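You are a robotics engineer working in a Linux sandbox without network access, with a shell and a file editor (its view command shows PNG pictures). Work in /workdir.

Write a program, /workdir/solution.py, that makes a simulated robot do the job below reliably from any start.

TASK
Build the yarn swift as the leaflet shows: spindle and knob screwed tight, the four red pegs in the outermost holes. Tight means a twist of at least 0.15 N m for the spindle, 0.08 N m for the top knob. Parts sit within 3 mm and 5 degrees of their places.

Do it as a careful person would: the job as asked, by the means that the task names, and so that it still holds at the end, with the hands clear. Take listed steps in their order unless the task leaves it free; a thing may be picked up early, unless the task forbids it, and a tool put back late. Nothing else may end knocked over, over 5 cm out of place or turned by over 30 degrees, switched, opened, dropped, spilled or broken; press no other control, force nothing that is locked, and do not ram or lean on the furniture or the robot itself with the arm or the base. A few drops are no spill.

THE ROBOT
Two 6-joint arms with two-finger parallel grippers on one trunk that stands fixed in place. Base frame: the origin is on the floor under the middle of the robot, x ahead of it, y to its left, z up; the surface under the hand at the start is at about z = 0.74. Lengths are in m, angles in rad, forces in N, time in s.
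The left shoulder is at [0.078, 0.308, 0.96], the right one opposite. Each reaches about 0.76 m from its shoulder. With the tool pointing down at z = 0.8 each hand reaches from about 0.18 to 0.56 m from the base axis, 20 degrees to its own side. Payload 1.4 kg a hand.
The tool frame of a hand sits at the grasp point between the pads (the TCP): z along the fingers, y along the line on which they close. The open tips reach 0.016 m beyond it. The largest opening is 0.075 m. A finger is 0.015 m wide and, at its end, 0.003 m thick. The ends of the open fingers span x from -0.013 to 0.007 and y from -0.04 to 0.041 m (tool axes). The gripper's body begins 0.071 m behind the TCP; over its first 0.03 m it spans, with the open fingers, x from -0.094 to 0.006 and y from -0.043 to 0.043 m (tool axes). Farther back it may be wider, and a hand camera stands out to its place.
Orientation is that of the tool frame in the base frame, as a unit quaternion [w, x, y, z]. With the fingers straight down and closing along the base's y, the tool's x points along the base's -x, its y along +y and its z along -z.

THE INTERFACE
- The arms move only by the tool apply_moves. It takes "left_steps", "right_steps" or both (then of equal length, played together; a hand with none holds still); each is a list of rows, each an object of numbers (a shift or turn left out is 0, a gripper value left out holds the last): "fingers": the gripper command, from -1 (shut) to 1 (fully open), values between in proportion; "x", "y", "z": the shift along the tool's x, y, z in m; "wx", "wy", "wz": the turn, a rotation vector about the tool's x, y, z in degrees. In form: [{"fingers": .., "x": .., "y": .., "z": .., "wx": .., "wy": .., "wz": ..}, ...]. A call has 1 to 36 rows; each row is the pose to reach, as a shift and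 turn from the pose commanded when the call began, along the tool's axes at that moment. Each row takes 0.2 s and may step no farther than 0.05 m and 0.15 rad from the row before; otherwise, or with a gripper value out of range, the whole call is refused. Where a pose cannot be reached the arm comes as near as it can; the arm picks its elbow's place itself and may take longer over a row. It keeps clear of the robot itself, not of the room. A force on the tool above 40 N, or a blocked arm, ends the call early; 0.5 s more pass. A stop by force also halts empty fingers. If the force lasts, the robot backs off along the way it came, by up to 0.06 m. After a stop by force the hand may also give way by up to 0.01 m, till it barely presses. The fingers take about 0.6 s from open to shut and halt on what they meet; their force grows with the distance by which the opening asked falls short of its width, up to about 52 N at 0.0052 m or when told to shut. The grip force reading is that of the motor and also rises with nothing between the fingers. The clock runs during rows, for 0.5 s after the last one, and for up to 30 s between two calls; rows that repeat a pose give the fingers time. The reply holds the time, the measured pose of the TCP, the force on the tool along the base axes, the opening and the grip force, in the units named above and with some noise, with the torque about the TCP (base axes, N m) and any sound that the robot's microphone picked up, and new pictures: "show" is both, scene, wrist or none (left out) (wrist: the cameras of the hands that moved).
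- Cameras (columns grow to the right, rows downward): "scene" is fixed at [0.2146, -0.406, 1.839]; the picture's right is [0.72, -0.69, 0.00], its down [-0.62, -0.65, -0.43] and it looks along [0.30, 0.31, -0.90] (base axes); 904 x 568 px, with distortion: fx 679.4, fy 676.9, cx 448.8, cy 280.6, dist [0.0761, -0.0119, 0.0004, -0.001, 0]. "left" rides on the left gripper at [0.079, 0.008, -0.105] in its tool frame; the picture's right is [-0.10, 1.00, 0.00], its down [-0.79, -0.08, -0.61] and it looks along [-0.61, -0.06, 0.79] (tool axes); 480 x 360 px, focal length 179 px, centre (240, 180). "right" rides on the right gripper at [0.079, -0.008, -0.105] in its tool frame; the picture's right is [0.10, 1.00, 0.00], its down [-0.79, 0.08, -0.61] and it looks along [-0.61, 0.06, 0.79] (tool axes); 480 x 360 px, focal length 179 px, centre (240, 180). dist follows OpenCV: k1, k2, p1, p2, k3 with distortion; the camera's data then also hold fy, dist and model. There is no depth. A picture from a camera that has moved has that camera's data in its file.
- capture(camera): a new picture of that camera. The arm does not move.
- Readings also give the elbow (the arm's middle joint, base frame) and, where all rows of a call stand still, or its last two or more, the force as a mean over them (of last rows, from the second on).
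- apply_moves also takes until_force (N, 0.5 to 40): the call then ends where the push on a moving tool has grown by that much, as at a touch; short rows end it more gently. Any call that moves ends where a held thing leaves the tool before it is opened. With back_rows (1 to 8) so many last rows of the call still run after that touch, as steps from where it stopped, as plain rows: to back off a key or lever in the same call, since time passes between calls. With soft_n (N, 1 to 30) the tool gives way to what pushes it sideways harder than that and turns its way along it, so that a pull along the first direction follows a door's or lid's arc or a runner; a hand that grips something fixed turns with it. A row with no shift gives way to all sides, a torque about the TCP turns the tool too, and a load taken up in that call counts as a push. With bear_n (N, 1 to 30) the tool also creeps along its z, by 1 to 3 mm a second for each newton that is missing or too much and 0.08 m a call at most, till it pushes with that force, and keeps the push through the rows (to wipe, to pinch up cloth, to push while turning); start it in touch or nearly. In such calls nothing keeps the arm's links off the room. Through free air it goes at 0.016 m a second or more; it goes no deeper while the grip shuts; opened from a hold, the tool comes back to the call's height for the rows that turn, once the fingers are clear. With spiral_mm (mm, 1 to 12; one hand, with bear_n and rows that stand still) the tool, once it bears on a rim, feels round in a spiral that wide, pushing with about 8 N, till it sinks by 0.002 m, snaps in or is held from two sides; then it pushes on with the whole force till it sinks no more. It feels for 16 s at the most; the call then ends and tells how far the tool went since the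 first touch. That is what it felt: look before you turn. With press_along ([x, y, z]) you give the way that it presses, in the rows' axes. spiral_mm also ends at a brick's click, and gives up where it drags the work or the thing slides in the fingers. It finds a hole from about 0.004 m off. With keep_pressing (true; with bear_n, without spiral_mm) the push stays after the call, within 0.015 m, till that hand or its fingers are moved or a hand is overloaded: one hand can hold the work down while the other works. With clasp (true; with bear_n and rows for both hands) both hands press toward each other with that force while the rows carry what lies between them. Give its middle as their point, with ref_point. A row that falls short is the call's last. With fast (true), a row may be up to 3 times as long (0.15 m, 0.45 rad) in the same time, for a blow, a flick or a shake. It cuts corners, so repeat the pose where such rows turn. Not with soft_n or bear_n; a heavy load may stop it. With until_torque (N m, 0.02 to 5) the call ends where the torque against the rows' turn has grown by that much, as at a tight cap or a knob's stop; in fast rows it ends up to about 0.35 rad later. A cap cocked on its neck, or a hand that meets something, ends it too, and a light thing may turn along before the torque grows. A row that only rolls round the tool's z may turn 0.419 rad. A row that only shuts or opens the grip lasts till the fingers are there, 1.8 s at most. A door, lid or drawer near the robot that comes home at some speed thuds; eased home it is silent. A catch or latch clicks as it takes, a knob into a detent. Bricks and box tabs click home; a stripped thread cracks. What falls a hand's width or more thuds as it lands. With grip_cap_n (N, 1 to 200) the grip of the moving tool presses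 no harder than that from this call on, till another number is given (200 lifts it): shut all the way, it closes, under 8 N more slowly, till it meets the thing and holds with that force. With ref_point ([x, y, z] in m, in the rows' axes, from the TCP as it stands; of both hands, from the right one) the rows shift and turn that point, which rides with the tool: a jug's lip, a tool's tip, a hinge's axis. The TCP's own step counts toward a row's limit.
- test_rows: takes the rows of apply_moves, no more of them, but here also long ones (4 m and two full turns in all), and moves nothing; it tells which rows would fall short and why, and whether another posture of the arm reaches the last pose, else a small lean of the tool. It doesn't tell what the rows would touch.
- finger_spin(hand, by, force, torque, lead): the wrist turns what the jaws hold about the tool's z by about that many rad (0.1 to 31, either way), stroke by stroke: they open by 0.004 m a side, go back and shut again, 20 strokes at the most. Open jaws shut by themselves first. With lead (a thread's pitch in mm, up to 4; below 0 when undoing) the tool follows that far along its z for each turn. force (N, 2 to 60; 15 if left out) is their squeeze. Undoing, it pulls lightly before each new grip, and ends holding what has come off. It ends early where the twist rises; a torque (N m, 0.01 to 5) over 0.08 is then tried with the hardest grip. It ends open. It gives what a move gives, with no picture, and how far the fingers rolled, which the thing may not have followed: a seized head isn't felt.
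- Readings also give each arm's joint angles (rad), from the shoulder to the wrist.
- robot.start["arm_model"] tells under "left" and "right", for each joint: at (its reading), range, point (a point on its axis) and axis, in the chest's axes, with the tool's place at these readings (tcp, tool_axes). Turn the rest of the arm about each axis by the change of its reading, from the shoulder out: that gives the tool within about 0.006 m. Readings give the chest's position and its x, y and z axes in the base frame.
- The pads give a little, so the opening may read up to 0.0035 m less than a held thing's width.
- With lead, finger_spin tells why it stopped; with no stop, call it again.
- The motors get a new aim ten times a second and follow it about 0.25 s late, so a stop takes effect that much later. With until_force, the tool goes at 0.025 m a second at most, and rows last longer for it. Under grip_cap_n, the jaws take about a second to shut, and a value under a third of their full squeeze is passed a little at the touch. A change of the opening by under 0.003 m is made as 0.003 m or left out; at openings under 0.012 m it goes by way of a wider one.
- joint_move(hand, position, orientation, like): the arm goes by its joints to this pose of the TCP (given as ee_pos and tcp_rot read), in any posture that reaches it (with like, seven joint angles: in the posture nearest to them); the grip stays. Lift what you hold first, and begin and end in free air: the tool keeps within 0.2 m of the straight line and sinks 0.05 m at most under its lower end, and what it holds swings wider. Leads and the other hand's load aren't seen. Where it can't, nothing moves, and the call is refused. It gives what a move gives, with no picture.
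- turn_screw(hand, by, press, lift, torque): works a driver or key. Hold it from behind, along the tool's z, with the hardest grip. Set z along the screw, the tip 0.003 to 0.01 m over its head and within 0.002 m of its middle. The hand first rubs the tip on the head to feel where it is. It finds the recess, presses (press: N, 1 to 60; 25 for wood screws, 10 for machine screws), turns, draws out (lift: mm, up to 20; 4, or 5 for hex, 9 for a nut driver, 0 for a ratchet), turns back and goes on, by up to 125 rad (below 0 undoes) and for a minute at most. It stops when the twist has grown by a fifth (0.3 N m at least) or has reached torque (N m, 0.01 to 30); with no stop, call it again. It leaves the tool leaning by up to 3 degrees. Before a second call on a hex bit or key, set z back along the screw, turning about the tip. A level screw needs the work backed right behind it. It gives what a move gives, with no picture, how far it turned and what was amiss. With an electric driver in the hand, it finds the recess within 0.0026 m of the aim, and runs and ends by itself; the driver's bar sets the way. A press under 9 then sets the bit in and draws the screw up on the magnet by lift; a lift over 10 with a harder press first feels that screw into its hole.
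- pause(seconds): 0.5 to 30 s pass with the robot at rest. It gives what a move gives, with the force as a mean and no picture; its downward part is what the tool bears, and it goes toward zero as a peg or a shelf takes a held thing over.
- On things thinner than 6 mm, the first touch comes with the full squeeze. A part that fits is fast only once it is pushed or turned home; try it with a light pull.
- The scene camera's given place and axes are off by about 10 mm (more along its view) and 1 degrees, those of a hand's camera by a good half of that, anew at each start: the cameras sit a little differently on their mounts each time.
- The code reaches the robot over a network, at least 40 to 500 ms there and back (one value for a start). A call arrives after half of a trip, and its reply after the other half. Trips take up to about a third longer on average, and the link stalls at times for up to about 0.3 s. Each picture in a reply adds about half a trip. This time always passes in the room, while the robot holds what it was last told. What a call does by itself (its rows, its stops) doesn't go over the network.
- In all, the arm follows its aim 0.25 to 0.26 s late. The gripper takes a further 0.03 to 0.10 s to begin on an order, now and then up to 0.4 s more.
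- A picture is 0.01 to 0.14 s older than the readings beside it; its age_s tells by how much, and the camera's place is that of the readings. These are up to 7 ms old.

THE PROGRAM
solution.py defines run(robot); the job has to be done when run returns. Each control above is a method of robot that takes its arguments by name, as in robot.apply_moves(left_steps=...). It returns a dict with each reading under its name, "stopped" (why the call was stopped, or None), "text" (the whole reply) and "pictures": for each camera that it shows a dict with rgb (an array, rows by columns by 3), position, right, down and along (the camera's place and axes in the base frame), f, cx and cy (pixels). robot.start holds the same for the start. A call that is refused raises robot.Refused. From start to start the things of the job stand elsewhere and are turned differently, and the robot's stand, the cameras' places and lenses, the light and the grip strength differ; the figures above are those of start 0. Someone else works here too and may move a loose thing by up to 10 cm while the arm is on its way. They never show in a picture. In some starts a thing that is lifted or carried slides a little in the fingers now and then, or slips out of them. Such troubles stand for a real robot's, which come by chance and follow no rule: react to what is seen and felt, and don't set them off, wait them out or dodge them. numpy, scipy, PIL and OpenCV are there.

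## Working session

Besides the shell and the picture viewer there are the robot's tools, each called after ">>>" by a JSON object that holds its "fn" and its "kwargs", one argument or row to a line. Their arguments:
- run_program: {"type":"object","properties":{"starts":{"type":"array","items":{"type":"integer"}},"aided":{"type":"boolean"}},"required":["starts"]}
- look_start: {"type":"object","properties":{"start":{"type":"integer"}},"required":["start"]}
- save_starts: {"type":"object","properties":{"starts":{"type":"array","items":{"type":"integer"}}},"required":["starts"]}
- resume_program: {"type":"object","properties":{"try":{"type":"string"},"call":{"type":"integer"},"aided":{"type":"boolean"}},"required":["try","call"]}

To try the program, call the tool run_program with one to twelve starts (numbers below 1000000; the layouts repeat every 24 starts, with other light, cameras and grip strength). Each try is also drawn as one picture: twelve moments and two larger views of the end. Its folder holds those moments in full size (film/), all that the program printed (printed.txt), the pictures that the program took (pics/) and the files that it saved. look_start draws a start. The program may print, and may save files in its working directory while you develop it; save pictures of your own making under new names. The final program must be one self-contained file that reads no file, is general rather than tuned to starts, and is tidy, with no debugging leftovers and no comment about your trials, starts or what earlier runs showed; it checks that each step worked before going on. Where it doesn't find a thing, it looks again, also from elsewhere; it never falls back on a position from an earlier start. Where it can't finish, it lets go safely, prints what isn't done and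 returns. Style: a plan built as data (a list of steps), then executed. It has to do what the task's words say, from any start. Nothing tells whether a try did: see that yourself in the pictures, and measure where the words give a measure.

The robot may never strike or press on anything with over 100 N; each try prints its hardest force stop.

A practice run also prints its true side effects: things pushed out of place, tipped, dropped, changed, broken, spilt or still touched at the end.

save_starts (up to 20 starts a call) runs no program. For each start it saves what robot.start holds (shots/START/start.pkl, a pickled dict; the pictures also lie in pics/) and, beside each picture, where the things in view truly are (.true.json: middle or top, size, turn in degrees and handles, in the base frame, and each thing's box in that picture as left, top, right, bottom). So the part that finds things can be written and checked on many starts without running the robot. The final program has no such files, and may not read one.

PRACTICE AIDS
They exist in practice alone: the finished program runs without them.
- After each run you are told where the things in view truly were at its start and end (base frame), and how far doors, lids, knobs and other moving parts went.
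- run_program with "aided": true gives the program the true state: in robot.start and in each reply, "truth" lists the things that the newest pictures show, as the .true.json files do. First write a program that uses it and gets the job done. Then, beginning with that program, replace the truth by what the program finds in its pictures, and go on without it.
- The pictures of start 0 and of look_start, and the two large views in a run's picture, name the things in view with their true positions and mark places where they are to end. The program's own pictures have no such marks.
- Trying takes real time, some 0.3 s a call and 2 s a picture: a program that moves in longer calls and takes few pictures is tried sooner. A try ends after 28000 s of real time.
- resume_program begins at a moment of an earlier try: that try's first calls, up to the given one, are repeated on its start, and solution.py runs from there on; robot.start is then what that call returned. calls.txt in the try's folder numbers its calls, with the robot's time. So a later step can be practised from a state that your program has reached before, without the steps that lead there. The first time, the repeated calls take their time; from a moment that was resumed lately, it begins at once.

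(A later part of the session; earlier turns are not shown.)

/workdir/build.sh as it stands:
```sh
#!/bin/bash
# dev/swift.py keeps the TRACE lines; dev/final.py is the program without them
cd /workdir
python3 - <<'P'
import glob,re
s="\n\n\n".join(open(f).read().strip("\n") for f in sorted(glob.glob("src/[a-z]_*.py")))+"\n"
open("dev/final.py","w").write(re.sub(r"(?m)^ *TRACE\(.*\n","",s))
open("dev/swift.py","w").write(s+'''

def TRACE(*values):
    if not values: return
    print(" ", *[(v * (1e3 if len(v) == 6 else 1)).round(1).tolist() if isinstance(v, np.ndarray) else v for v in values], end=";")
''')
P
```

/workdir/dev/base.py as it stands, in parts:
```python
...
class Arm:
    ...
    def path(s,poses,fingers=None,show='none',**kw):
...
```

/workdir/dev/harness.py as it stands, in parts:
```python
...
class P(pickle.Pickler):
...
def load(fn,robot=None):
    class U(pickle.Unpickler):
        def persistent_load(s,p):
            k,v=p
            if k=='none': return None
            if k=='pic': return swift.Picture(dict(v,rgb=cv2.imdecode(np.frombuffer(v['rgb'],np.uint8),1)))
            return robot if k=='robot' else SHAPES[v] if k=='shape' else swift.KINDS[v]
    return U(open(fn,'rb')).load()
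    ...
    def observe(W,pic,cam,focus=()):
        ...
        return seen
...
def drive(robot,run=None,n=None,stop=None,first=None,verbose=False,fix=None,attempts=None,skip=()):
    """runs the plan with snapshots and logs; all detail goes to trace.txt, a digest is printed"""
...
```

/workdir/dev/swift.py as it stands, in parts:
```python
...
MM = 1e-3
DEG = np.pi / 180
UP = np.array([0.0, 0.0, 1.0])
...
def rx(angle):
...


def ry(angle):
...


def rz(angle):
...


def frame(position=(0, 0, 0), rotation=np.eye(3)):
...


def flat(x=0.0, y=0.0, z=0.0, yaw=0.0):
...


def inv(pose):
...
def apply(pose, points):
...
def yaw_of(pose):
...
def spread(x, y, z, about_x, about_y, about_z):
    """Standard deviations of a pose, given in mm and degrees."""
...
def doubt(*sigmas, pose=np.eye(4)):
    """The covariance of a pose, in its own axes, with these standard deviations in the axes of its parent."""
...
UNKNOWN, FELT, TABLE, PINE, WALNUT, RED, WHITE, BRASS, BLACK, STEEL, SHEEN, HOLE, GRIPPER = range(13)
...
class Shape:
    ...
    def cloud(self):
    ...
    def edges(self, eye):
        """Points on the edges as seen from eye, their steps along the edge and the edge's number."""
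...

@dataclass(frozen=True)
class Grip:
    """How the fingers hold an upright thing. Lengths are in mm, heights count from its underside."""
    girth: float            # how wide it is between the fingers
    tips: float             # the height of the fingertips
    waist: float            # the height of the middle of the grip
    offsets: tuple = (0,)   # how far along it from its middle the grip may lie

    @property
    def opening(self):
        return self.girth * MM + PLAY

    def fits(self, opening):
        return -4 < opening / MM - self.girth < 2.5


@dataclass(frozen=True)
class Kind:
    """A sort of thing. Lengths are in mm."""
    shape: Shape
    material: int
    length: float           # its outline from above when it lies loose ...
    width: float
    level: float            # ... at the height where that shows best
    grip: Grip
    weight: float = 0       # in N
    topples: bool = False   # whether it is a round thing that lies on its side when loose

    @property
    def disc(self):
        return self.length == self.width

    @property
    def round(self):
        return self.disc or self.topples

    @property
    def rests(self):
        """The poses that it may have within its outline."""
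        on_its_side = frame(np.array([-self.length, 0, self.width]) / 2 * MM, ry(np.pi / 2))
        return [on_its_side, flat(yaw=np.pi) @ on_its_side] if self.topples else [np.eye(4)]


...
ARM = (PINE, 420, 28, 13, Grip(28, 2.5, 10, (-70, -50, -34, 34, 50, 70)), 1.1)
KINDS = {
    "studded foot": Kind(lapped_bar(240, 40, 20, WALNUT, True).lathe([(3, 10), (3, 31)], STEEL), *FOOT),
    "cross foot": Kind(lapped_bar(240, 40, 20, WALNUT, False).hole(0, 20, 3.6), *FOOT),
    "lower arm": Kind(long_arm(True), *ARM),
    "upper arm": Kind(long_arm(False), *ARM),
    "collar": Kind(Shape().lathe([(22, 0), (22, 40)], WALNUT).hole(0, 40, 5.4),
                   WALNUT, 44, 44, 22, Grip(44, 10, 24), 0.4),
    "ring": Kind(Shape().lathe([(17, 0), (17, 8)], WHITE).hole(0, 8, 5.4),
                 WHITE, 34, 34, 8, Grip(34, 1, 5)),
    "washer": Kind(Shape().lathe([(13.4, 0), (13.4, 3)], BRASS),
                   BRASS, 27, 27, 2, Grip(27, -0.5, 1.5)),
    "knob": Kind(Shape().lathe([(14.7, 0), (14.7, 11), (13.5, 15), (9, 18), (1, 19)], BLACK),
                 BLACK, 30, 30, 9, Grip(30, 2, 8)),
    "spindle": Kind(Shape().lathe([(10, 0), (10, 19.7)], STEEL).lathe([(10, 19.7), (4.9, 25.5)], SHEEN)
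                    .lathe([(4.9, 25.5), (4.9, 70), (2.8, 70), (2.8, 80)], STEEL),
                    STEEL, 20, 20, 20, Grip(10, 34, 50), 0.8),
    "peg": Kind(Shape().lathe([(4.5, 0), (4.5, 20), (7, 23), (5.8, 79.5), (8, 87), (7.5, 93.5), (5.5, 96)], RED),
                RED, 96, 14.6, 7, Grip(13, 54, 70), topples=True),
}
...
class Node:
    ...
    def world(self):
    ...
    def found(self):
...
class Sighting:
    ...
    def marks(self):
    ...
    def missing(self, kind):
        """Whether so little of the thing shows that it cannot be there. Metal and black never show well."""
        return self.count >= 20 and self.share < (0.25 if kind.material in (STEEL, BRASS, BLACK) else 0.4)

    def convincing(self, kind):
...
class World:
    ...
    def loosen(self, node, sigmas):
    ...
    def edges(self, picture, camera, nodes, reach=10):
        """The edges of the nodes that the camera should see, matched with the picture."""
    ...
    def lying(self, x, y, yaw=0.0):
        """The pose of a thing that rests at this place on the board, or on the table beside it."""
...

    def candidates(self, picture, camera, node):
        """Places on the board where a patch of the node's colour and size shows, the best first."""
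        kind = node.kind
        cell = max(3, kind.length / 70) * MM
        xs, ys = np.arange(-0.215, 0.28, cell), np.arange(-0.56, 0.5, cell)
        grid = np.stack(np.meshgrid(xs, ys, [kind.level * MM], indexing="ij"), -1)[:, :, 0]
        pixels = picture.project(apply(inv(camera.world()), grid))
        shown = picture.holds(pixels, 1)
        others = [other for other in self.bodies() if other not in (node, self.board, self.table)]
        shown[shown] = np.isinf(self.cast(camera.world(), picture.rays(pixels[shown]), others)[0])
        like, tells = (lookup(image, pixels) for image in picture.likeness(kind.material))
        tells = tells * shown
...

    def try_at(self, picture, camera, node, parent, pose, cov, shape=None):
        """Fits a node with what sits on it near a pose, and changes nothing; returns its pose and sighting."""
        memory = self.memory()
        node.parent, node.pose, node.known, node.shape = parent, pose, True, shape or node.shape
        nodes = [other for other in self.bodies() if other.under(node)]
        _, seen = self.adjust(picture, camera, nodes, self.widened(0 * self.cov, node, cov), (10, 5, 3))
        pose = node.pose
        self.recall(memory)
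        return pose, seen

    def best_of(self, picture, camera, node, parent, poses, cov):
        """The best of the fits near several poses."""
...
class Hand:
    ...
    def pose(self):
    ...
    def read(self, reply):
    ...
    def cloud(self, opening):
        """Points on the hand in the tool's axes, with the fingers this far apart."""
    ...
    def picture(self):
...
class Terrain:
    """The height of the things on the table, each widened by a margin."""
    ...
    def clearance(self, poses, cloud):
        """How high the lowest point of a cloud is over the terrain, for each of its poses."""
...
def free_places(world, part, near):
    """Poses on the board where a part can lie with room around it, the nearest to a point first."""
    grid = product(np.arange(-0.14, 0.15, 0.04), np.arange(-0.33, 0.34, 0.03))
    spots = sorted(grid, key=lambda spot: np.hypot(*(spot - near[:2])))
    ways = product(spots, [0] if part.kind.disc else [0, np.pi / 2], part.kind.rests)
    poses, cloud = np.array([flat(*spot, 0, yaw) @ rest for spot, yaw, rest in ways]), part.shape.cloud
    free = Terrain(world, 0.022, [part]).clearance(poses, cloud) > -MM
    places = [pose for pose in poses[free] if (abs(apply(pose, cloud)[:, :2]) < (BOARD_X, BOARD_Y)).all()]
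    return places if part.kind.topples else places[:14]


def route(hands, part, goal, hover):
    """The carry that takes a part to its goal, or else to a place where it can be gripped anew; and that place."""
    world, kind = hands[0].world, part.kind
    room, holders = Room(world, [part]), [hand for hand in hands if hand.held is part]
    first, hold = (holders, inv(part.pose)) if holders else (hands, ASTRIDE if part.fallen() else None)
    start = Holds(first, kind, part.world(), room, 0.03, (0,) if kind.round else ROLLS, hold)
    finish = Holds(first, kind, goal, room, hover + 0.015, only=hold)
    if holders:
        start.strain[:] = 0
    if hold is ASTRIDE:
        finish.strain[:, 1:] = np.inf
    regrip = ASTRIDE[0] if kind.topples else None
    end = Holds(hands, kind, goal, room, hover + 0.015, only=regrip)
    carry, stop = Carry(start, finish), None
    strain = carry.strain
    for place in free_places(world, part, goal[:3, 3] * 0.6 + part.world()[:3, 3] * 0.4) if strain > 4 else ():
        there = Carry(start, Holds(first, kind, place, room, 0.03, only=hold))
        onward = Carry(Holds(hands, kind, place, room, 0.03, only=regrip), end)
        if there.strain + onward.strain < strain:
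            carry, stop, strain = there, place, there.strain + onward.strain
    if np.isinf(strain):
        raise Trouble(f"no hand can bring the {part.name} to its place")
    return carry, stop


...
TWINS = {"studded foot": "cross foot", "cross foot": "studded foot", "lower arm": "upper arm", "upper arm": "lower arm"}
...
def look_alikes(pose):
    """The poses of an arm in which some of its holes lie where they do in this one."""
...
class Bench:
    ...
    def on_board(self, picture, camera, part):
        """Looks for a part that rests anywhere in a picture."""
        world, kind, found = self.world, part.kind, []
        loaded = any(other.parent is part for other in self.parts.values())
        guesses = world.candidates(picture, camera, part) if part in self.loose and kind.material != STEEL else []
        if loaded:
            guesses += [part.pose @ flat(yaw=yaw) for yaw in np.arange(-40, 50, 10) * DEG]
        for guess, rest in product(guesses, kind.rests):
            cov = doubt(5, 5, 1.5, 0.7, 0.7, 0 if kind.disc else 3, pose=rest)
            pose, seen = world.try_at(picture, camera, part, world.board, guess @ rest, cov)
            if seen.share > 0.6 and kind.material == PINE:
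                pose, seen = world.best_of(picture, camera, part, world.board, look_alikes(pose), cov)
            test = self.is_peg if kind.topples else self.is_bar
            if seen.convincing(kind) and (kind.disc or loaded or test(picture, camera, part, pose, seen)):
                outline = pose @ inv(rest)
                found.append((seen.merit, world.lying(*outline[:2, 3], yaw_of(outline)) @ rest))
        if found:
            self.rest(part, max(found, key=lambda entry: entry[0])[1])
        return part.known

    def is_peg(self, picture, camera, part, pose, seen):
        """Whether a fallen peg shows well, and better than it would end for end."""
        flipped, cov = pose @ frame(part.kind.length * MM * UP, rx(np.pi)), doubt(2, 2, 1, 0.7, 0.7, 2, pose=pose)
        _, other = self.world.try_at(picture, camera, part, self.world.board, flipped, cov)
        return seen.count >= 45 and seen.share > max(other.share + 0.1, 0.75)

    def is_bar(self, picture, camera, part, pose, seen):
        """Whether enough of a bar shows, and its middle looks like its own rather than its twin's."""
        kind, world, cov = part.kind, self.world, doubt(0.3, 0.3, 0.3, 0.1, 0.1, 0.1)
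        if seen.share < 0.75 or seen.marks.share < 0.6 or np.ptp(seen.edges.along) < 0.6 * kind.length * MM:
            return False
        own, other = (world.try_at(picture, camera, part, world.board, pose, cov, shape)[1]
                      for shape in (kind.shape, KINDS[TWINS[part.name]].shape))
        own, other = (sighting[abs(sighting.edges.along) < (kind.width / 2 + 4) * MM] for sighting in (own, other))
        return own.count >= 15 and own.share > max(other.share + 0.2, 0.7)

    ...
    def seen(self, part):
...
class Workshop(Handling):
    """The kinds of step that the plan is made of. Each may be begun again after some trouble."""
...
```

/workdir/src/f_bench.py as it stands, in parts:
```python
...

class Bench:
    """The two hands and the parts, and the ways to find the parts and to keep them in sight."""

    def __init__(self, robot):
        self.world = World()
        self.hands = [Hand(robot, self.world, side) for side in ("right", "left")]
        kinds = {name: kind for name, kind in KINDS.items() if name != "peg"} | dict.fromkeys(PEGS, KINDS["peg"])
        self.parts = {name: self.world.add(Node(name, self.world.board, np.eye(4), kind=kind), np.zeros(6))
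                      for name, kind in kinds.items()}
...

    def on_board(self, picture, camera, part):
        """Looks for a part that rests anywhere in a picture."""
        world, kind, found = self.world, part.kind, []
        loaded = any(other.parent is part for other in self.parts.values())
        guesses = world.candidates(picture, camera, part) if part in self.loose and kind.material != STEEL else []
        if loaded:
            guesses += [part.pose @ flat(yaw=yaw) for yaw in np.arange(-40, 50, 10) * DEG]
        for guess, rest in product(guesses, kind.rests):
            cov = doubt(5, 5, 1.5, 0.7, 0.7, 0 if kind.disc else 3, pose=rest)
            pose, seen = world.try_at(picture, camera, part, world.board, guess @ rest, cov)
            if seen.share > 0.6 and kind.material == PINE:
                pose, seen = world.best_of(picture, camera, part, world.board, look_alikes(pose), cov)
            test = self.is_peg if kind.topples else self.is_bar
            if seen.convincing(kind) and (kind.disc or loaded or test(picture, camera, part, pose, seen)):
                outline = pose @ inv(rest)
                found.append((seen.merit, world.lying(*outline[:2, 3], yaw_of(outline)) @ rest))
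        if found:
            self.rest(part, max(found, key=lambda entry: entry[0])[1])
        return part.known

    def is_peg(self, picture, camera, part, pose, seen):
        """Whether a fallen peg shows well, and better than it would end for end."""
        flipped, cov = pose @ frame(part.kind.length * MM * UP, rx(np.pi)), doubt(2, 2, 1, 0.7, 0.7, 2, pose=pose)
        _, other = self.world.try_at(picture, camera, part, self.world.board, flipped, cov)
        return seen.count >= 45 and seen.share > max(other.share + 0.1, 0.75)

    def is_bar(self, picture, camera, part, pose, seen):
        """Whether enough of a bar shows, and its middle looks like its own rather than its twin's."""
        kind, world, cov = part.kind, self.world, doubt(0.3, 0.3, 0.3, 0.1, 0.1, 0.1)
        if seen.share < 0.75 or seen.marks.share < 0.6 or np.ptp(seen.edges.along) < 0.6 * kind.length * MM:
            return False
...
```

```bash
cd /workdir; for s in 100 104 109 111; do echo == $s; grep -n "DROPPED\|^!!\|found\|^==" runs/062_start$s/trace.txt | grep -B1 -A14 "DROPPED \(cross\|lower\|upper\)" | cut -c1-230 | head -24; done; cat dev/zoom.py dev/pics.py | head -50
```

```text
== 100
13:== 1 lay the cross foot into the studded foot @11 t=59
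18:DROPPED cross foot 18 [20. -1. 97.]
19:!! 1 @20 the cross foot is not where it was in fit>bring>place>travel>follow [([462, 31, 775], 1.0, 9)]
21:== 1 lay the cross foot into the studded foot @20 t=73
28:  found cross foot board [73.3, -22.3, 0.0];  carry left 1.53 False;   look[35] 0.79 cross foot 93 0.26
29:!! 1 @35 the cross foot is not where it was in fit>bring>take>reach>sight>expect [([462, 31, 775], 1.0, 9)]
31:== 1 lay the cross foot into the studded foot @35 t=108
38:  found cross foot studded foot [54.3, -3.3, -4.2];   look[49] 0.74 studded foot 294 0.50 cross foot 124 0.02
39:!! 1 @49 the cross foot is not where it was in fit>bring>seated>sight>expect [([462, 31, 775], 1.0, 9)]
41:== 1 lay the cross foot into the studded foot @49 t=134
48:  found cross foot studded foot [54.3, -3.4, -4.6];   look[63] 0.74 studded foot 288 0.49 cross foot 123 0.02
49:!! 1 @63 the cross foot is not where it was in fit>bring>seated>sight>expect [([462, 31, 775], 1.0, 9)]
== 104
113:== 6 put the lower arm on @259 t=476
118:DROPPED lower arm 13 [ -7.  -9. 145.]
119:!! 6 @267 the lower arm is not where it was in mount>fit>bring>place>travel>follow [([373, 26, 777], -89.0, 0)]
121:== 6 put the lower arm on @267 t=489
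124:  found lower arm board [-56.8, 26.2, 0.0];!! 6 @274 no hand can bring the lower arm to its place in mount>fit>bring>route [([373, 26, 777], -89.0, 0)]
126:== 6 put the lower arm on @274 t=510
127:!! 6 @277 no hand can bring the lower arm to its place in mount>fit>bring>route [([373, 26, 777], -89.0, 0)]
129:== 6 put the lower arm on @277 t=513
130:!! 6 @279 no hand can bring the lower arm to its place in mount>fit>bring>route [([373, 26, 777], -89.0, 0)]
== 109
13:== 1 lay the cross foot into the studded foot @11 t=54
17:DROPPED cross foot 1 [ -37. -372.   49.]
18:!! 1 @19 the cross foot is not where it was in fit>bring>take>glide>follow [([430, -303, 758], 17.0, 0)]
20:== 1 lay the cross foot into the studded foot @19 t=65
22:  found cross foot board [-2.3, -359.1, 0.0];  carry right 2.0 False;   look[24] 0.84 cross foot 141 0.99
35:== 2 set the spindle on the stud @41 t=105
50:== 3 screw the spindle tight @61 t=130
70:== 4 put the collar on @164 t=325
84:== 5 put the bearing ring on @188 t=356
89:DROPPED ring 5 [ 112. -230.  120.]
90:!! 5 @196 the ring is not where it was in fit>bring>place>travel>follow [([554, -209, 752], -91.0, 0)]
92:== 5 put the bearing ring on @196 t=367
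94:  found ring board [122.1, -265.9, 0.0];  carry right 1.82 False;   look[201] 0.94 ring 102 0.98
109:== 6 put the lower arm on @224 t=412
114:DROPPED lower arm 11 [-38.  12. 131.]
115:!! 6 @233 the lower arm is not where it was in mount>fit>bring>place>travel>follow [([340, 39, 775], -90.0, 0)]
117:== 6 put the lower arm on @233 t=427
133:  found lower arm board [-106.2, -3.8, 0.0];!! 6 @260 no hand can bring the lower arm to its place in mount>fit>bring>route [([340, 39, 775], -90.0, 0)]
135:== 6 put the lower arm on @260 t=564
136:!! 6 @263 no hand can bring the lower arm to its place in mount>fit>bring>route [([340, 39, 775], -90.0, 0)]
138:== 6 put the lower arm on @263 t=570
139:!! 6 @265 no hand can bring the lower arm to its place in mount>fit>bring>route [([340, 39, 775], -90.0, 0)]
== 111
103:== 6 put the lower arm on @218 t=425
108:DROPPED lower arm 17 [ 34. -35. 146.]
109:!! 6 @227 the lower arm is not where it was in mount>fit>bring>place>travel>follow [([374, 47, 777], -89.0, 0)]
111:== 6 put the lower arm on @227 t=441
114:  found lower arm board [-6.0, -2.9, 0.0];  carry left 1.69 False;   look[233] 0.68 lower arm 144 0.04
115:!! 6 @233 the lower arm is not where it was in mount>fit>bring>take>reach>sight>expect [([374, 47, 777], -89.0, 0)]
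117:== 6 put the lower arm on @233 t=462
119:  found lower arm board [-5.8, -3.2, 0.0];  carry left 1.7 False;  STRAYED lower arm;   look[238] 0.78 lower arm 178 0.56
130:== 6 put the lower arm on @252 t=507
152:== 7 lay the upper arm into the lower one @303 t=642
157:DROPPED upper arm 21 [ 54. -11. 198.]
158:!! 7 @314 the upper arm is not where it was in fit>bring>place>travel>follow [([248, -4, 757], -47.0, 0)]
160:== 7 lay the upper arm into the lower one @314 t=669
164:  found upper arm board [-132.5, -54.7, 0.0];  carry left 1.23 False;   look[320] 0.93 upper arm 227 1.00
170:!! 7 @325 the left arm does not reach far enough in fit>bring>place>sink>poise>glide>follow>follow [([441, 51, 867], 2.0, 30)]
172:== 7 lay the upper arm into the lower one @325 t=696
217:== 7 lay the upper arm into the lower one @471 t=992
218:!! 7 @474 the left arm was stopped: out of reach in recover>clear>glide>follow>follow>send [([257, -16, 825], -48.0, 17)]
"""zoom.py part half scale run:n ... : crops round a part, raw above and with the model below"""
import sys,glob; sys.path.insert(0,'/workdir/dev')
from harness import *
from swift import *
from viz import *
name,h,s=sys.argv[1],int(sys.argv[2]),int(sys.argv[3]);A=[];B=[]
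for a in sys.argv[4:]:
    run,n=a.split(':');d=glob.glob(f'/workdir/runs/{run}*')[0]
    W,pic,cam,focus=load(f'{d}/obs/{int(n):04d}.pkl');seen=W.observe(pic,cam,focus)
    k=next(k for k in W.nodes if k.name==name);c=pic.project(apply(inv(cam.world())@k.world(),k.shape.cloud.mean(0))).astype(int)
    c=np.clip(c,h,pic.size-h);box=[c[0]-h,c[1]-h,c[0]+h,c[1]+h];print(a,W.of(seen,k).count,round(W.of(seen,k).share,2))
    A.append(draw(W,pic,cam,s,2.0,nodes=[W.table],box=box,dots=False).copy());B.append(draw(W,pic,cam,s,2.0,nodes=[k],box=box,dots=True).copy())
sheet(A+B,'/workdir/tmp/w.png',len(A))
"""pics.py run box scale cols n...: crops of a try's own pictures"""
import sys,glob,cv2,numpy as np;sys.path.insert(0,'/workdir/dev')
from viz import sheet
d=glob.glob(f'/workdir/runs/{sys.argv[1]}*')[0];x0,y0,x1,y1=map(int,sys.argv[2].split(','));s=float(sys.argv[3]);ims=[]
for n in sys.argv[5:]:
    f=glob.glob(f'{d}/pics/{int(n):03d}_[lr]*.png')[0];im=cv2.convertScaleAbs(cv2.resize(cv2.imread(f)[y0:y1,x0:x1],None,fx=s,fy=s,interpolation=cv2.INTER_CUBIC),alpha=1.6)
    cv2.putText(im,n,(4,16),0,.55,(0,255,255),1);ims.append(im)
sheet(ims,'/workdir/tmp/w.png',int(sys.argv[4]))
```

```bash
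cd /workdir; cp -r src tmp/src_062; cat > tmp/e1.py <<'E'
import sys; sys.path.insert(0,'dev'); from rep import rep
import re
s=open('src/b_shapes.py').read()
i=s.index('@dataclass(frozen=True)\nclass Kind:');j=s.index('KINDS = {')
s=s[:i]+'''@dataclass(frozen=True)
class Outline:
    """How a loose thing looks from above, at the level where that shows best. Lengths are in mm."""
    length: float
    width: float
    level: float
    toppled: bool = False   # whether it is a round thing that lies on its side

    @property
    def disc(self):
        return self.length == self.width

    @property
    def rests(self):
        """The poses that the thing may have within the outline."""
        on_its_side = frame(np.array([-self.length, 0, self.width]) / 2 * MM, ry(np.pi / 2))
        return [on_its_side, flat(yaw=np.pi) @ on_its_side] if self.toppled else [np.eye(4)]


@dataclass(frozen=True)
class Kind:
    """A sort of thing."""
    shape: Shape
    material: int
    upright: Outline
    grip: Grip
    weight: float = 0       # in N
    toppled: Outline = None

    @property
    def round(self):
        return self.upright.disc


FOOT = (WALNUT, Outline(240, 40, 14), Grip(40, 3, 11, (-55, -38, 38, 55)), 1.3)
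ARM = (PINE, Outline(420, 28, 13), Grip(28, 2.5, 10, (-70, -50, -34, 34, 50, 70)), 1.1)
'''+s[j:]
s=s.replace("WALNUT, 44, 44, 22,","WALNUT, Outline(44, 44, 22),").replace("WHITE, 34, 34, 8,","WHITE, Outline(34, 34, 8),").replace("BRASS, 27, 27, 2,","BRASS, Outline(27, 27, 2),").replace("BLACK, 30, 30, 9,","BLACK, Outline(30, 30, 9),").replace("STEEL, 20, 20, 20,","STEEL, Outline(20, 20, 20),").replace("RED, 96, 14.6, 7, Grip(13, 54, 70), topples=True),","RED, Outline(15, 15, 90), Grip(13, 54, 70), toppled=Outline(96, 14.6, 7, True)),")
open('src/b_shapes.py','w').write(s)
s=open('src/c_vision.py').read()
i=s.index('    def candidates(');j=s.index('    def try_at(')
b=s[i:j].replace("def candidates(self, picture, camera, node):","def candidates(self, picture, camera, node, outline):").replace("        kind = node.kind\n","").replace("kind.material","node.kind.material")
for k in ("length","width","level","disc"): b=b.replace("kind."+k,"outline."+k)
b=b.replace("a patch of the node's colour and size shows","a patch of the node's colour has this outline")
open('src/c_vision.py','w').write(s[:i]+b+s[j:])
rep('''    ways = product(spots, [0] if part.kind.disc else [0, np.pi / 2], part.kind.rests)
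''','''    outline = part.kind.toppled or part.kind.upright
    ways = product(spots, [0] if outline.disc else [0, np.pi / 2], outline.rests)
''')
rep("return places if part.kind.topples else","return places if outline.toppled else")
rep("ASTRIDE[0] if kind.topples else","ASTRIDE[0] if kind.toppled else")
rep('''        guesses = world.candidates(picture, camera, part) if part in self.loose and kind.material != STEEL else []
        if loaded:
            guesses += [part.pose @ flat(yaw=yaw) for yaw in np.arange(-40, 50, 10) * DEG]
        for guess, rest in product(guesses, kind.rests):
            cov = doubt(5, 5, 1.5, 0.7, 0.7, 0 if kind.disc else 3, pose=rest)
''','''        outlines = filter(None, (kind.upright, kind.toppled)) if part in self.loose and kind.material != STEEL else ()
        guesses = [(guess, rest, outline) for outline in outlines
                   for guess in world.candidates(picture, camera, part, outline) for rest in outline.rests]
        if loaded:
            guesses += [(part.pose @ flat(yaw=yaw * DEG), np.eye(4), kind.upright) for yaw in range(-40, 50, 10)]
        for guess, rest, outline in guesses:
            cov = doubt(5, 5, 1.5, 0.7, 0.7, 0 if outline.disc else 3, pose=rest)
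''')
rep('''            test = self.is_peg if kind.topples else self.is_bar
            if seen.convincing(kind) and (kind.disc or loaded or test(picture, camera, part, pose, seen)):
                outline = pose @ inv(rest)
                found.append((seen.merit, world.lying(*outline[:2, 3], yaw_of(outline)) @ rest))
''','''            test = self.is_peg if outline.toppled else self.is_bar
            if seen.convincing(kind) and (outline.disc or loaded or test(picture, camera, part, pose, seen)):
                place = pose @ inv(rest)
                found.append((seen.merit, world.lying(*place[:2, 3], yaw_of(place)) @ rest))
''')
rep('''        flipped, cov = pose @ frame(part.kind.length * MM * UP, rx(np.pi)), doubt(2, 2, 1, 0.7, 0.7, 2, pose=pose)
        _, other = self.world.try_at(picture, camera, part, self.world.board, flipped, cov)
''','''        flipped = pose @ frame(part.kind.toppled.length * MM * UP, rx(np.pi))
        cov = doubt(2, 2, 1, 0.7, 0.7, 2, pose=pose)
        _, other = self.world.try_at(picture, camera, part, self.world.board, flipped, cov)
''')
rep('''        kind, world, cov = part.kind, self.world, doubt(0.3, 0.3, 0.3, 0.1, 0.1, 0.1)
        if seen.share < 0.75 or seen.marks.share < 0.6 or np.ptp(seen.edges.along) < 0.6 * kind.length * MM:
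''','''        outline, world, cov = part.kind.upright, self.world, doubt(0.3, 0.3, 0.3, 0.1, 0.1, 0.1)
        if seen.share < 0.75 or seen.marks.share < 0.6 or np.ptp(seen.edges.along) < 0.6 * outline.length * MM:
''')
rep("for shape in (kind.shape, KINDS[TWINS","for shape in (part.shape, KINDS[TWINS")
rep("< (kind.width / 2 + 4) * MM] for sighting in (own, other))","< (outline.width / 2 + 4) * MM] for sighting in (own, other))")
E
python3 tmp/e1.py && ./build.sh && python3 dev/lint.py
cat > dev/t_perch.py <<'E'
"""offline: look for a fallen part in the saved pictures after it fell"""
import sys,glob;sys.path.insert(0,'/workdir/dev')
from harness import *
import swift as S
from swift import *
S.TRACE=lambda *a:None
def truth(run,n1,name,pick=None):
    L={k:r for k,_,_,r in pickle.load(open(f'/workdir/runs/{run}/log.pkl','rb'))};B=None
    for k,r in L.items():
        tr=r.get('truth') or [];tr=tr['things'] if isinstance(tr,dict) else tr
        for x in tr:
            if x['name']=='work board' and B is None: B=S.flat(*x['centre'][:2],.748,(x['yaw']+90)*S.DEG)
            if x['name']==name and k<=n1 and (pick is None or pick(x)): c=x
    return S.apply(S.inv(B),c['centre']),c['tilt']
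def test(run,n0,n1,name):
    c,t=truth(run,n1,name);print(run,'true',c*1e3,t)
    for f in sorted(glob.glob(f'/workdir/runs/{run}/obs/*.pkl')):
        n=int(f[-8:-4])
        if not n0<=n<=n1: continue
        W,pic,cam,focus=load(f);p=next(k for k in W.nodes if k.name==name);p.known=False;p.parent=W.board;W.observe(pic,cam,[k for k in focus if k is not p])
        out=[];kind=p.kind
        for g in W.candidates(pic,cam,p,kind.upright):
            fits=[W.try_at(pic,cam,p,W.board,g,doubt(5,5,1.5,.7,.7,3))]
            sight=cam.world()[:3,3]-g[:3,3];a=0.02/(kind.upright.length*MM*.7)
            poses=[frame(sight*h/sight[2])@g@frame(rotation=ry(t)) for h,t in ((.02,0),(.014,-a),(.014,a))]
            best=W.best_of(pic,cam,p,W.board,poses,doubt(5,5,5,3,3,3))
            if kind.material==PINE: best=W.best_of(pic,cam,p,W.board,look_alikes(best[0]),doubt(5,5,5,3,3,3))
            fits.append(best)
            if max(s.share for _,s in fits)>.6: out.append(' / '.join('%s %d:%.2f m%.0f t%.0f'%(((apply(pose,(0,0,.0095))-c)*1e3).round(),s.count,s.share,s.merit,np.arccos(min(1,pose[2,2]))/DEG) for pose,s in fits))
        print(n,*out,sep='  | ')
if __name__=='__main__':
    test('062_start100',21,35,'cross foot');test('062_start104',268,279,'lower arm');test('062_start109',234,260,'lower arm');test('062_start111',228,238,'lower arm')
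E
export OMP_NUM_THREADS=1 OPENBLAS_NUM_THREADS=1; time python3 dev/t_perch.py
```

```text
2176 lines
062_start100 true [ 74.48 -30.3   27.  ] 9
25  | [  1.  -7. -17.] 164:0.70 m86 t2 / [-0. -1. -1.] 179:0.93 m215 t9  | [120.  -4. -23.] 62:0.53 m4 t2 / [103.   4.  -7.] 91:0.65 m11 t1
26  | [  1.  -7. -16.] 121:0.66 m61 t1 / [-0. -0. -1.] 126:0.90 m146 t9
27  | [-2. -4. -5.] 213:0.94 m225 t7 / [-0. -1. -1.] 218:0.97 m266 t9
29  | [ -4.   5. -10.] 249:0.73 m119 t3 / [-0. -0. -1.] 245:0.99 m305 t8
31
33  | [-0.  7. -8.] 131:0.85 m109 t5 / [-0.  0. -2.] 144:0.98 m198 t8
35  | [124.  -3. -25.] 106:0.36 m-50 t0 / [113.  -2. -17.] 162:0.64 m6 t8  | [ 60.  -3. -16.] 109:0.44 m-45 t0 / [51. -1. -8.] 130:0.70 m22 t8
062_start104 true [-57.  26.  29.] 0
272  | [  4. -26. -17.] 220:0.44 m-88 t0 / [-0.  0.  1.] 231:0.93 m293 t0
274  | [  1.  33. -16.] 242:0.57 m22 t2 / [0. 0. 1.] 323:1.00 m441 t2
062_start109 true [-94. -17.  27.] 0
237  | [  -1. -122.  -17.] 154:0.53 m-50 t1 / [ -1. -35.   1.] 236:0.71 m30 t1
238
239  | [  4. -28. -22.] 81:0.93 m87 t1 / [-1. -1.  1.] 229:0.99 m301 t2
241
243
245
247
249  | [ -6.  44. -18.] 104:0.21 m-104 t0 / [-1. -2.  1.] 230:0.95 m324 t0  | [ 14.   3. -18.] 90:0.20 m-84 t0 / [-1. -2.  1.] 227:0.95 m323 t0
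251
253
254
256  | [ -1.  -5. -11.] 194:0.99 m270 t2 / [-1. -1.  0.] 371:0.99 m525 t1
257
258  | [  3.  -7. -13.] 118:0.94 m168 t2 / [-1. -1.  1.] 449:0.81 m417 t1  | [  5.  34. -18.] 115:0.53 m-15 t0 / [ 1. -0. -6.] 216:0.79 m136 t2
260  | [-23.  85. -15.] 129:0.66 m-5 t3 / [-2.  1. -1.] 132:0.95 m152 t0  | [-23.  27. -15.] 82:0.83 m62 t2 / [-1. -2.  1.] 137:0.95 m163 t0  | [-30. 261. -19.] 46:0.63 m16 t0 / [-14. 232.  -9.] 68:0.71 m32 t2  | [-23. 215. -16.] 54:0.48 m-22 t0 / [ -4. 234.  -2.] 71:0.73 m39 t1
062_start111 true [-6. -3. 29.] 0
231  | [  3. -14. -14.] 255:0.53 m-49 t1 / [-1. -0.  1.] 232:1.00 m310 t1
232  | [  4. -32. -14.] 219:0.70 m55 t3 / [-1. -0.  1.] 243:0.85 m213 t1  | [  1.  91. -10.] 219:0.59 m-29 t2 / [ 1. 23. -2.] 281:0.84 m151 t9  | [   6. -227.  -17.] 83:0.66 m7 t2 / [   2. -131.   -2.] 201:0.74 m45 t8
233  | [ -1. -37. -16.] 217:0.52 m-41 t2 / [-1.  0.  0.] 289:1.00 m393 t1  | [   0. -131.   -6.] 295:0.75 m77 t2 / [   1. -123.   -1.] 298:0.79 m118 t1  | [   1. -223.  -11.] 166:0.75 m52 t3 / [   1. -224.   -1.] 124:0.71 m24 t2
237  | [  4. -49. -14.] 251:0.51 m-87 t3 / [-1. -0.  1.] 243:0.80 m177 t1  | [  2.  74. -10.] 234:0.69 m20 t4 / [-1. -0.  1.] 243:0.81 m181 t1  | [   6. -227.  -16.] 77:0.69 m3 t2 / [   5. -226.   -7.] 87:0.72 m17 t9
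238  | [ -1. -37. -16.] 249:0.58 m-1 t2 / [-1.  0.  0.] 291:1.00 m401 t1  | [   0. -149.  -21.] 263:0.52 m-77 t3 / [   0. -117.    3.] 207:0.77 m77 t5  | [   1. -224.  -11.] 167:0.76 m55 t3 / [   2. -274.    1.] 88:0.69 m12 t2
real	0m57.756s
user	0m56.968s
sys	0m0.215s
```

```bash
cd /workdir; cat > tmp/e2.py <<'E'
import sys; sys.path.insert(0,'dev'); from rep import rep
s=open('src/f_bench.py').read()
i=s.index('    def on_board(');j=s.index('    def is_peg(')
s=s[:i]+'''    def on_board(self, picture, camera, part):
        """Looks for a part that rests anywhere in a picture. A long one that has fallen may rest on other things."""
        world, kind, found = self.world, part.kind, []
        loaded = any(other.parent is part for other in self.parts.values())
        awry = part in self.homes and not loaded and (kind.toppled or not kind.round)
        outlines = filter(None, (kind.upright, kind.toppled)) if part in self.loose and kind.material != STEEL else ()
        guesses = [(guess, rest, outline) for outline in outlines
                   for guess in world.candidates(picture, camera, part, outline) for rest in outline.rests]
        if loaded:
            guesses += [(part.pose @ flat(yaw=yaw * DEG), np.eye(4), kind.upright) for yaw in range(-40, 50, 10)]
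        for guess, rest, outline in guesses:
            poses, height, tilt = ([guess, *propped(guess, outline, camera)], 5, 3) if awry else ([guess], 1.5, 0.7)
            cov = doubt(5, 5, height, tilt, tilt, 0 if outline.disc else 3, pose=rest)
            pose, seen = world.best_of(picture, camera, part, world.board, poses @ rest, cov)
            if seen.share > 0.6 and kind.material == PINE:
                pose, seen = world.best_of(picture, camera, part, world.board, look_alikes(pose), cov)
            test = self.is_peg if kind.toppled else self.is_bar
            if seen.convincing(kind) and (loaded or kind.round and not kind.toppled
                                          or test(picture, camera, part, pose, seen)):
                found.append((seen.merit, pose @ inv(rest), rest))
        if found:
            _, place, rest = max(found, key=lambda entry: entry[0])
            if awry and (place[2, 3] > 7 * MM or place[2, 2] < np.cos(7 * DEG)):
                self.rest(part, place @ rest)
                world.loosen(part, spread(3, 3, 3, 2, 2, 2))
            else:
                self.rest(part, world.lying(*place[:2, 3], yaw_of(place)) @ rest)
        return part.known

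'''+s[j:]
s=s.replace('''class Bench:''','''def propped(pose, outline, camera):
    """Poses that look much like one on the board, for a thing that leans or that lies on other things."""
    middle, slope = pose @ flat(z=outline.level * MM), 28 / outline.length
    sight = (camera.world() - middle)[:3, 3]
    leans = [(0, rz(yaw) @ ry(14 * DEG) @ rz(-yaw)) for yaw in np.arange(0, 360, 60) * DEG]
    ways = leans if outline.disc else [(0.02, ry(0)), (0.014, ry(slope)), (0.014, ry(-slope))]
    return [frame(sight * height / sight[2]) @ middle @ frame(rotation=tilt) @ flat(z=-outline.level * MM)
            for height, tilt in ways]


class Bench:''')
s=s.replace("Whether a fallen peg shows well, and better","Whether a peg shows well, and better")
open('src/f_bench.py','w').write(s)
E
python3 tmp/e2.py && ./build.sh && python3 dev/lint.py
cat > dev/t_board.py <<'E'
"""offline: on_board in the saved pictures after a part fell"""
import sys,glob;sys.path.insert(0,'/workdir/dev')
from t_perch import *
def test(run,n0,n1,name,c=None,pick=None):
    if c is None: c,t=truth(run,n1,'skein peg' if 'peg' in name else name,pick);print(run,'true',c*1e3,t)
    else: print(run,'about',c);c=np.array(c)*1e-3
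    for f in sorted(glob.glob(f'/workdir/runs/{run}/obs/*.pkl')):
        n=int(f[-8:-4])
        if not n0<=n<=n1: continue
        W,pic,cam,focus=load(f)
        for k in W.nodes:
            if k.kind: k.kind=KINDS['peg' if 'peg ' in k.name else k.name]
        p=next(k for k in W.nodes if k.name==name);p.known=False;p.parent=W.board;W.observe(pic,cam,[k for k in focus if k is not p])
        b=Workshop.__new__(Workshop);b.world=W;b.parts={k.name:k for k in W.nodes if k.kind};b.homes={p:0};b.loose={p};t=time.time()
        b.on_board(pic,cam,p);m=p.shape.cloud[:,2].max()/2
        print(n,'%.0fs'%(time.time()-t),p.known and ((apply(p.pose,(0,0,m))-c)*1e3).round().tolist()+[round(np.arccos(min(1,p.pose[2,2]))/DEG)] or '',end='; ')
    print()
if __name__=='__main__':
    test('062_start100',21,35,'cross foot');test('062_start104',268,279,'lower arm');test('062_start109',234,260,'lower arm');test('062_start111',228,238,'lower arm');test('062_start109',20,24,'cross foot');test('062_start111',315,320,'upper arm')
    test('062_start106',425,470,'peg 1',(61,117,48));test('062_start106',712,763,'peg 3',pick=lambda x:x['tilt']>60);test('062_start106',884,929,'peg 4',pick=lambda x:10<x['tilt']<20)
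    test('062_start107',433,462,'peg 1',(61,117,48));test('062_start107',580,604,'peg 3',pick=lambda x:3<x['tilt']<20);test('059_start165',445,462,'peg 1',pick=lambda x:x['tilt']>60)
E
export OMP_NUM_THREADS=1 OPENBLAS_NUM_THREADS=1; time python3 dev/t_board.py
```

```text
2193 lines
062_start100 true [ 74.48 -30.3   27.  ] 9
25 1s [-0.0, -1.0, -0.0, 9]; 26 1s [0.0, -1.0, -0.0, 8]; 27 1s [-0.0, -1.0, -1.0, 8]; 29 1s [-0.0, -0.0, -1.0, 8]; 31 1s ; 33 1s [-0.0, 0.0, -1.0, 8]; 35 1s ; 
062_start104 true [-57.  26.  29.] 0
272 1s [-0.0, 0.0, -0.0, 0]; 274 1s [0.0, 0.0, 0.0, 2]; 
062_start109 true [-94. -17.  27.] 0
237 1s ; 238 1s ; 239 1s [-1.0, -1.0, 1.0, 0]; 241 0s ; 243 1s ; 245 1s ; 247 1s ; 249 1s [-1.0, -2.0, 1.0, 0]; 251 0s ; 253 0s ; 254 0s ; 256 2s ; 257 1s ; 258 2s [-1.0, -1.0, 1.0, 1]; 260 2s [-2.0, -1.0, -1.0, 0]; 
062_start111 true [-6. -3. 29.] 0
231 2s [-1.0, -0.0, 0.0, 1]; 232 2s [-1.0, -0.0, 0.0, 1]; 233 2s [-1.0, 0.0, -0.0, 1]; 237 2s [-1.0, -0.0, -0.0, 1]; 238 2s [-1.0, 0.0, -0.0, 1]; 
062_start109 true [  -4. -359.   10.] 0
23 1s [2.0, 0.0, -0.0, 0]; 24 1s [1.0, -0.0, -0.0, 0]; 
062_start111 true [-132.  -54.    9.] 0
317 2s ; 318 2s ; 319 2s [-1.0, -1.0, -0.0, 0]; 320 2s [-1.0, -1.0, -0.0, 0]; 
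062_start106 about (61, 117, 48)
427 2s ; 428 1s ; 430 1s ; 432 2s [4.0, 104.0, 0.0, 0]; 433 2s ; 435 0s ; 436 2s [5.0, 112.0, 2.0, 14]; 437 0s ; 438 2s ; 439 0s ; 440 0s ; 442 2s ; 443 2s [4.0, 105.0, 0.0, 0]; 445 0s ; 447 3s [5.0, 104.0, 0.0, 0]; 448 1s ; 450 0s ; 451 1s ; 452 0s ; 453 0s ; 454 2s ; 455 2s [0.0, 92.0, 0.0, 0]; 457 2s [3.0, 104.0, 0.0, 0]; 458 2s [5.0, 95.0, 7.0, 15]; 460 3s [5.0, 105.0, 0.0, 0]; 462 3s [4.0, 104.0, 0.0, 0]; 463 2s [6.0, 104.0, 0.0, 0]; 465 2s [7.0, 107.0, 0.0, 0]; 466 0s ; 467 0s ; 468 0s ; 469 0s ; 470 0s ; 
062_start106 true [100. 272.  21.] 90
714 3s [-23.0, -105.0, 27.0, 0]; 715 3s [-26.0, -106.0, 27.0, 0]; 717 1s ; 718 3s [-33.0, -42.0, 29.0, 15]; 720 3s [-35.0, -51.0, 27.0, 0]; 722 0s ; 724 2s ; 726 3s [-24.0, -100.0, 27.0, 0]; 727 2s [-22.0, -98.0, 27.0, 0]; 728 0s ; 729 0s ; 731 3s [-33.0, -107.0, 27.0, 0]; 732 3s [-35.0, -49.0, 27.0, 0]; 734 0s ; 735 1s ; 737 3s [-25.0, -106.0, 27.0, 0]; 739 0s ; 741 1s ; 743 0s ; 744 0s ; 745 2s ; 746 1s [-30.0, -32.0, 25.0, 10]; 748 2s [-27.0, -103.0, 35.0, 2]; 749 2s [-35.0, -58.0, 33.0, 13]; 751 3s [-34.0, -50.0, 27.0, 0]; 752 0s ; 754 3s [-35.0, -51.0, 27.0, 0]; 756 2s [-33.0, -49.0, 27.0, 0]; 758 3s [-44.0, -49.0, 27.0, 0]; 760 0s ; 761 0s ; 762 0s ; 763 0s ; 
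062_start106 true [140. 265.  47.] 14
886 3s [-3.0, -1.0, 3.0, 13]; 887 3s [-3.0, -1.0, 2.0, 13]; 888 3s [-1.0, 0.0, 0.0, 13]; 890 1s ; 892 2s ; 894 3s [-66.0, -98.0, 1.0, 0]; 895 0s ; 896 3s [-65.0, -96.0, 1.0, 0]; 897 3s [-84.0, -59.0, 1.0, 0]; 898 0s ; 899 0s ; 901 2s [-2.0, -0.0, 2.0, 13]; 902 3s [-75.0, -43.0, 1.0, 0]; 903 3s [-3.0, -1.0, 3.0, 13]; 905 0s ; 907 1s ; 909 2s ; 910 1s ; 911 0s ; 912 0s ; 913 1s ; 914 2s ; 916 3s [-2.0, 0.0, 3.0, 12]; 917 3s [-75.0, -44.0, 1.0, 0]; 918 3s [-76.0, -42.0, 1.0, 0]; 920 3s [-75.0, -44.0, 1.0, 0]; 922 3s [-73.0, -44.0, 1.0, 0]; 924 0s ; 925 2s [-69.0, -38.0, 1.0, 0]; 926 0s ; 927 0s ; 928 0s ; 929 0s ; 
062_start107 about (61, 117, 48)
436 2s [-19.0, -166.0, 0.0, 0]; 437 2s [-21.0, -169.0, 0.0, 0]; 439 1s [-17.0, -171.0, 1.0, 8]; 441 2s [-21.0, -167.0, 0.0, 0]; 443 1s ; 445 1s ; 447 1s [-21.0, -167.0, 0.0, 0]; 449 1s ; 450 0s ; 452 2s ; 453 2s ; 455 2s [-21.0, -168.0, 0.0, 0]; 456 1s ; 458 2s ; 460 1s ; 462 1s ; 
062_start107 true [-25.  93.  48.] 6
582 0s ; 583 1s ; 584 3s ; 585 1s [63.0, -141.0, -0.0, 0]; 586 2s [65.0, -143.0, -0.0, 0]; 587 2s ; 589 3s [65.0, -143.0, -0.0, 0]; 590 1s ; 591 2s [65.0, -145.0, -0.0, 0]; 592 1s ; 593 0s ; 595 3s ; 596 2s [71.0, -145.0, 1.0, 9]; 597 0s ; 598 2s ; 599 3s [66.0, -143.0, -0.0, 0]; 600 3s ; 602 2s ; 604 0s ; 
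059_start165 true [90.13 55.18  7.  ] 90
447 2s ; 448 2s [-3.0, 0.0, 0.0, 90]; 449 1s [7.0, 2.0, 0.0, 90]; 450 2s ; 451 2s ; 452 4s [-5.0, 5.0, 0.0, 90]; 453 3s ; 455 0s ; 456 1s ; 457 2s [-13.0, -29.0, 18.0, 91]; 458 2s ; 460 2s [2.0, 1.0, 0.0, 90]; 461 2s [1.0, -1.0, 0.0, 90]; 462 3s ; 
real	5m1.676s
user	5m0.879s
sys	0m0.559s
```

```bash
cd /workdir; cat > tmp/e3.py <<'E'
s=open('src/f_bench.py').read()
i=s.index('    def on_board(');j=s.index('    def is_peg(')
s=s[:i]+'''    def on_board(self, picture, camera, part):
        """Looks for a part that rests anywhere in a picture. A long one that has fallen may rest on other things."""
        world, kind, found = self.world, part.kind, []
        loaded = any(other.parent is part for other in self.parts.values())
        fallen = part in self.homes and not loaded and (kind.toppled or not kind.round)
        outlines = filter(None, (kind.upright, kind.toppled)) if part in self.loose and kind.material != STEEL else ()
        guesses = [(guess, rest, outline) for outline in outlines
                   for guess in world.candidates(picture, camera, part, outline) for rest in outline.rests]
        if loaded:
            guesses += [(part.pose @ flat(yaw=yaw * DEG), np.eye(4), kind.upright) for yaw in range(-40, 50, 10)]
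        test = self.is_peg if kind.toppled else None if kind.round or loaded else self.is_bar
        for (guess, rest, outline), awry in product(guesses, (False, True) if fallen else (False,)):
            poses, height, tilt = (propped(guess, outline, camera), 5, 3) if awry else ([guess], 1.5, 0.7)
            cov = doubt(5, 5, height, tilt, tilt, 0 if outline.disc else 3, pose=rest)
            pose, seen = world.best_of(picture, camera, part, world.board, poses @ rest, cov)
            if seen.share > 0.6 and kind.material == PINE:
                pose, seen = world.best_of(picture, camera, part, world.board, look_alikes(pose), cov)
            if seen.convincing(kind) and (not test or test(picture, camera, part, pose, seen)):
                found.append((seen.merit * (1 - 0.2 * awry), pose @ inv(rest), rest))
        if found:
            _, place, rest = max(found, key=lambda entry: entry[0])
            if fallen and (place[2, 3] > 7 * MM or place[2, 2] < np.cos(7 * DEG)):
                self.rest(part, place @ rest)
                world.loosen(part, spread(3, 3, 3, 2, 2, 2))
            else:
                self.rest(part, world.lying(*place[:2, 3], yaw_of(place)) @ rest)
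        return part.known

'''+s[j:]
open('src/f_bench.py','w').write(s)
E
python3 tmp/e3.py && ./build.sh && python3 dev/lint.py
cat > tmp/t.py <<'E'
import sys;sys.path.insert(0,'/workdir/dev')
from t_board import *
test('062_start100',21,35,'cross foot');test('062_start111',228,238,'lower arm')
test('062_start106',425,470,'peg 1',(65,221,48));test('062_start107',433,462,'peg 1',(40,-50,48));test('059_start165',445,462,'peg 1',pick=lambda x:x['tilt']>60)
E
export OMP_NUM_THREADS=1 OPENBLAS_NUM_THREADS=1; time python3 tmp/t.py
cat > solution.py <<'E'
import sys; sys.path.insert(0,'/workdir/dev')
from harness import *
def run(robot): drive(robot,run='062_start100',n=20,verbose=True,attempts=4,stop=2)
E
```

```text
2192 lines
062_start100 true [ 74.48 -30.3   27.  ] 9
25 1s [-0.0, -1.0, -0.0, 9]; 26 1s ; 27 1s [-0.0, -1.0, -1.0, 9]; 29 1s [-1.0, -0.0, -1.0, 8]; 31 1s ; 33 1s [-1.0, 1.0, -2.0, 8]; 35 1s ; 
062_start111 true [-6. -3. 29.] 0
231 2s [-1.0, -0.0, 0.0, 1]; 232 2s [-0.0, -0.0, -2.0, 1]; 233 3s [-1.0, 0.0, -0.0, 1]; 237 2s [-0.0, -0.0, -2.0, 3]; 238 3s [-1.0, 0.0, -0.0, 1]; 
062_start106 about (65, 221, 48)
427 2s ; 428 1s ; 430 1s ; 432 2s [0.0, -0.0, 0.0, 0]; 433 2s ; 435 0s ; 436 2s [0.0, 2.0, 0.0, 0]; 437 0s ; 438 2s ; 439 0s ; 440 0s ; 442 2s ; 443 2s [1.0, 3.0, 0.0, 0]; 445 0s ; 447 3s [0.0, 0.0, 0.0, 0]; 448 1s ; 450 0s ; 451 1s ; 452 0s ; 453 0s ; 454 2s ; 455 1s [-2.0, -6.0, 4.0, 12]; 457 2s [-1.0, 0.0, 0.0, 0]; 458 2s [0.0, -8.0, 6.0, 13]; 460 3s [1.0, 1.0, 0.0, 0]; 462 2s [0.0, -1.0, 0.0, 0]; 463 2s [1.0, -0.0, 0.0, 0]; 465 2s [3.0, 3.0, 0.0, 0]; 466 0s ; 467 0s ; 468 0s ; 469 0s ; 470 0s ; 
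062_start107 about (40, -50, 48)
436 2s [-0.0, -0.0, 0.0, 0]; 437 2s [1.0, 1.0, 0.0, 0]; 439 1s [0.0, -0.0, 0.0, 0]; 441 2s [0.0, 0.0, 0.0, 0]; 443 1s ; 445 1s ; 447 1s [-0.0, -0.0, 0.0, 0]; 449 1s ; 450 0s ; 452 2s ; 453 2s ; 455 2s [0.0, 0.0, 0.0, 0]; 456 1s ; 458 2s ; 460 1s ; 462 1s ; 
059_start165 true [90.13 55.18  7.  ] 90
447 2s ; 448 2s [-0.0, -0.0, 0.0, 90]; 449 1s [3.0, 1.0, 0.0, 90]; 450 1s ; 451 1s ; 452 3s [-16.0, 17.0, 21.0, 96]; 453 3s ; 455 0s ; 456 1s ; 457 2s [-7.0, -27.0, 11.0, 83]; 458 1s ; 460 1s [1.0, 0.0, 0.0, 90]; 461 2s [1.0, -1.0, 0.0, 90]; 462 2s ; 
real	1m59.777s
user	1m59.464s
sys	0m0.220s
```

>>> {"fn": "resume_program", "kwargs": {
  "try": "062_start100",
  "call": 20,
  "aided": true
}}

```text
start 100: the program ran to its end; ended at 113 s after 19 calls; force stops 0; side effects: none; picture: runs/063_start100/film.png
truly, at the start (base frame, m): studded foot middle [0.442, 0.061, 0.763], turned -89.0 degrees; cross foot middle [0.438, -0.274, 0.758], turned 1.0 degrees; wooden collar middle [0.532, -0.084, 0.768], turned 81.0 degrees; bearing ring middle [0.53, -0.359, 0.744], turned -66.0 degrees; lower arm middle [0.235, 0.057, 0.757], turned -89.0 degrees; upper arm middle [0.295, 0.058, 0.757], turned -89.0 degrees; brass washer middle [0.266, -0.212, 0.758], turned -89.0 degrees; skein peg middle [0.511, 0.387, 0.796], turned -89.0 degrees; skein peg middle [0.441, 0.386, 0.796], turned -89.0 degrees; skein peg middle [0.512, 0.332, 0.796], turned -89.0 degrees; skein peg middle [0.442, 0.331, 0.796], turned -89.0 degrees; spindle middle [0.513, 0.252, 0.788], turned -89.0 degrees; top knob middle [0.411, -0.195, 0.757], turned -89.0 degrees; work board middle [0.387, 0.06, 0.752], turned -89.0 degrees; swift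 leaflet middle [0.695, -0.29, 0.873], turned -90.0 degrees
truly, at the end (base frame, m): studded foot middle [0.442, 0.061, 0.763], turned -89.0 degrees; cross foot middle [0.441, 0.061, 0.758], turned 1.0 degrees; wooden collar middle [0.532, -0.084, 0.768], turned 81.0 degrees; bearing ring middle [0.53, -0.359, 0.744], turned -66.0 degrees; lower arm middle [0.235, 0.057, 0.757], turned -89.0 degrees; upper arm middle [0.295, 0.058, 0.757], turned -89.0 degrees; brass washer middle [0.266, -0.212, 0.758], turned -89.0 degrees; skein peg middle [0.441, 0.386, 0.796], turned -89.0 degrees; skein peg middle [0.512, 0.332, 0.796], turned -89.0 degrees; skein peg middle [0.442, 0.331, 0.796], turned -89.0 degrees; spindle middle [0.513, 0.252, 0.788], turned -89.0 degrees; top knob middle [0.411, -0.195, 0.757], turned -89.0 degrees; work board middle [0.387, 0.06, 0.752], turned -89.0 degrees; swift leaflet middle [0.695, -0.29, 0.873], turned -90.0 degrees
1@39/28s
```

```bash
cd /workdir; cat > tmp/e4.py <<'E'
import sys; sys.path.insert(0,'dev'); from rep import rep
rep('''            if seen.convincing(kind) and (not test or test(picture, camera, part, pose, seen)):
''','''            borne = not awry or Terrain(world, 0.004).clearance(pose, part.shape.cloud) < 4 * MM
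            if borne and seen.convincing(kind) and (not test or test(picture, camera, part, pose, seen)):
''')
E
python3 tmp/e4.py && ./build.sh && python3 dev/lint.py
cat > solution.py <<'E'
import sys; sys.path.insert(0,'/workdir/dev')
from harness import *
CASES={'062_start104':(267,8),'062_start109':(233,8),'062_start106':(424,15),'062_start111':(314,8)}
def run(robot):
    run=open('/workdir/tmp/case').read().split()
    drive(robot,run=run[0],n=int(run[1]),verbose=True,attempts=4,stop=int(run[2]))
E
echo 062_start104 267 8 > tmp/case
```

```text
2193 lines
```

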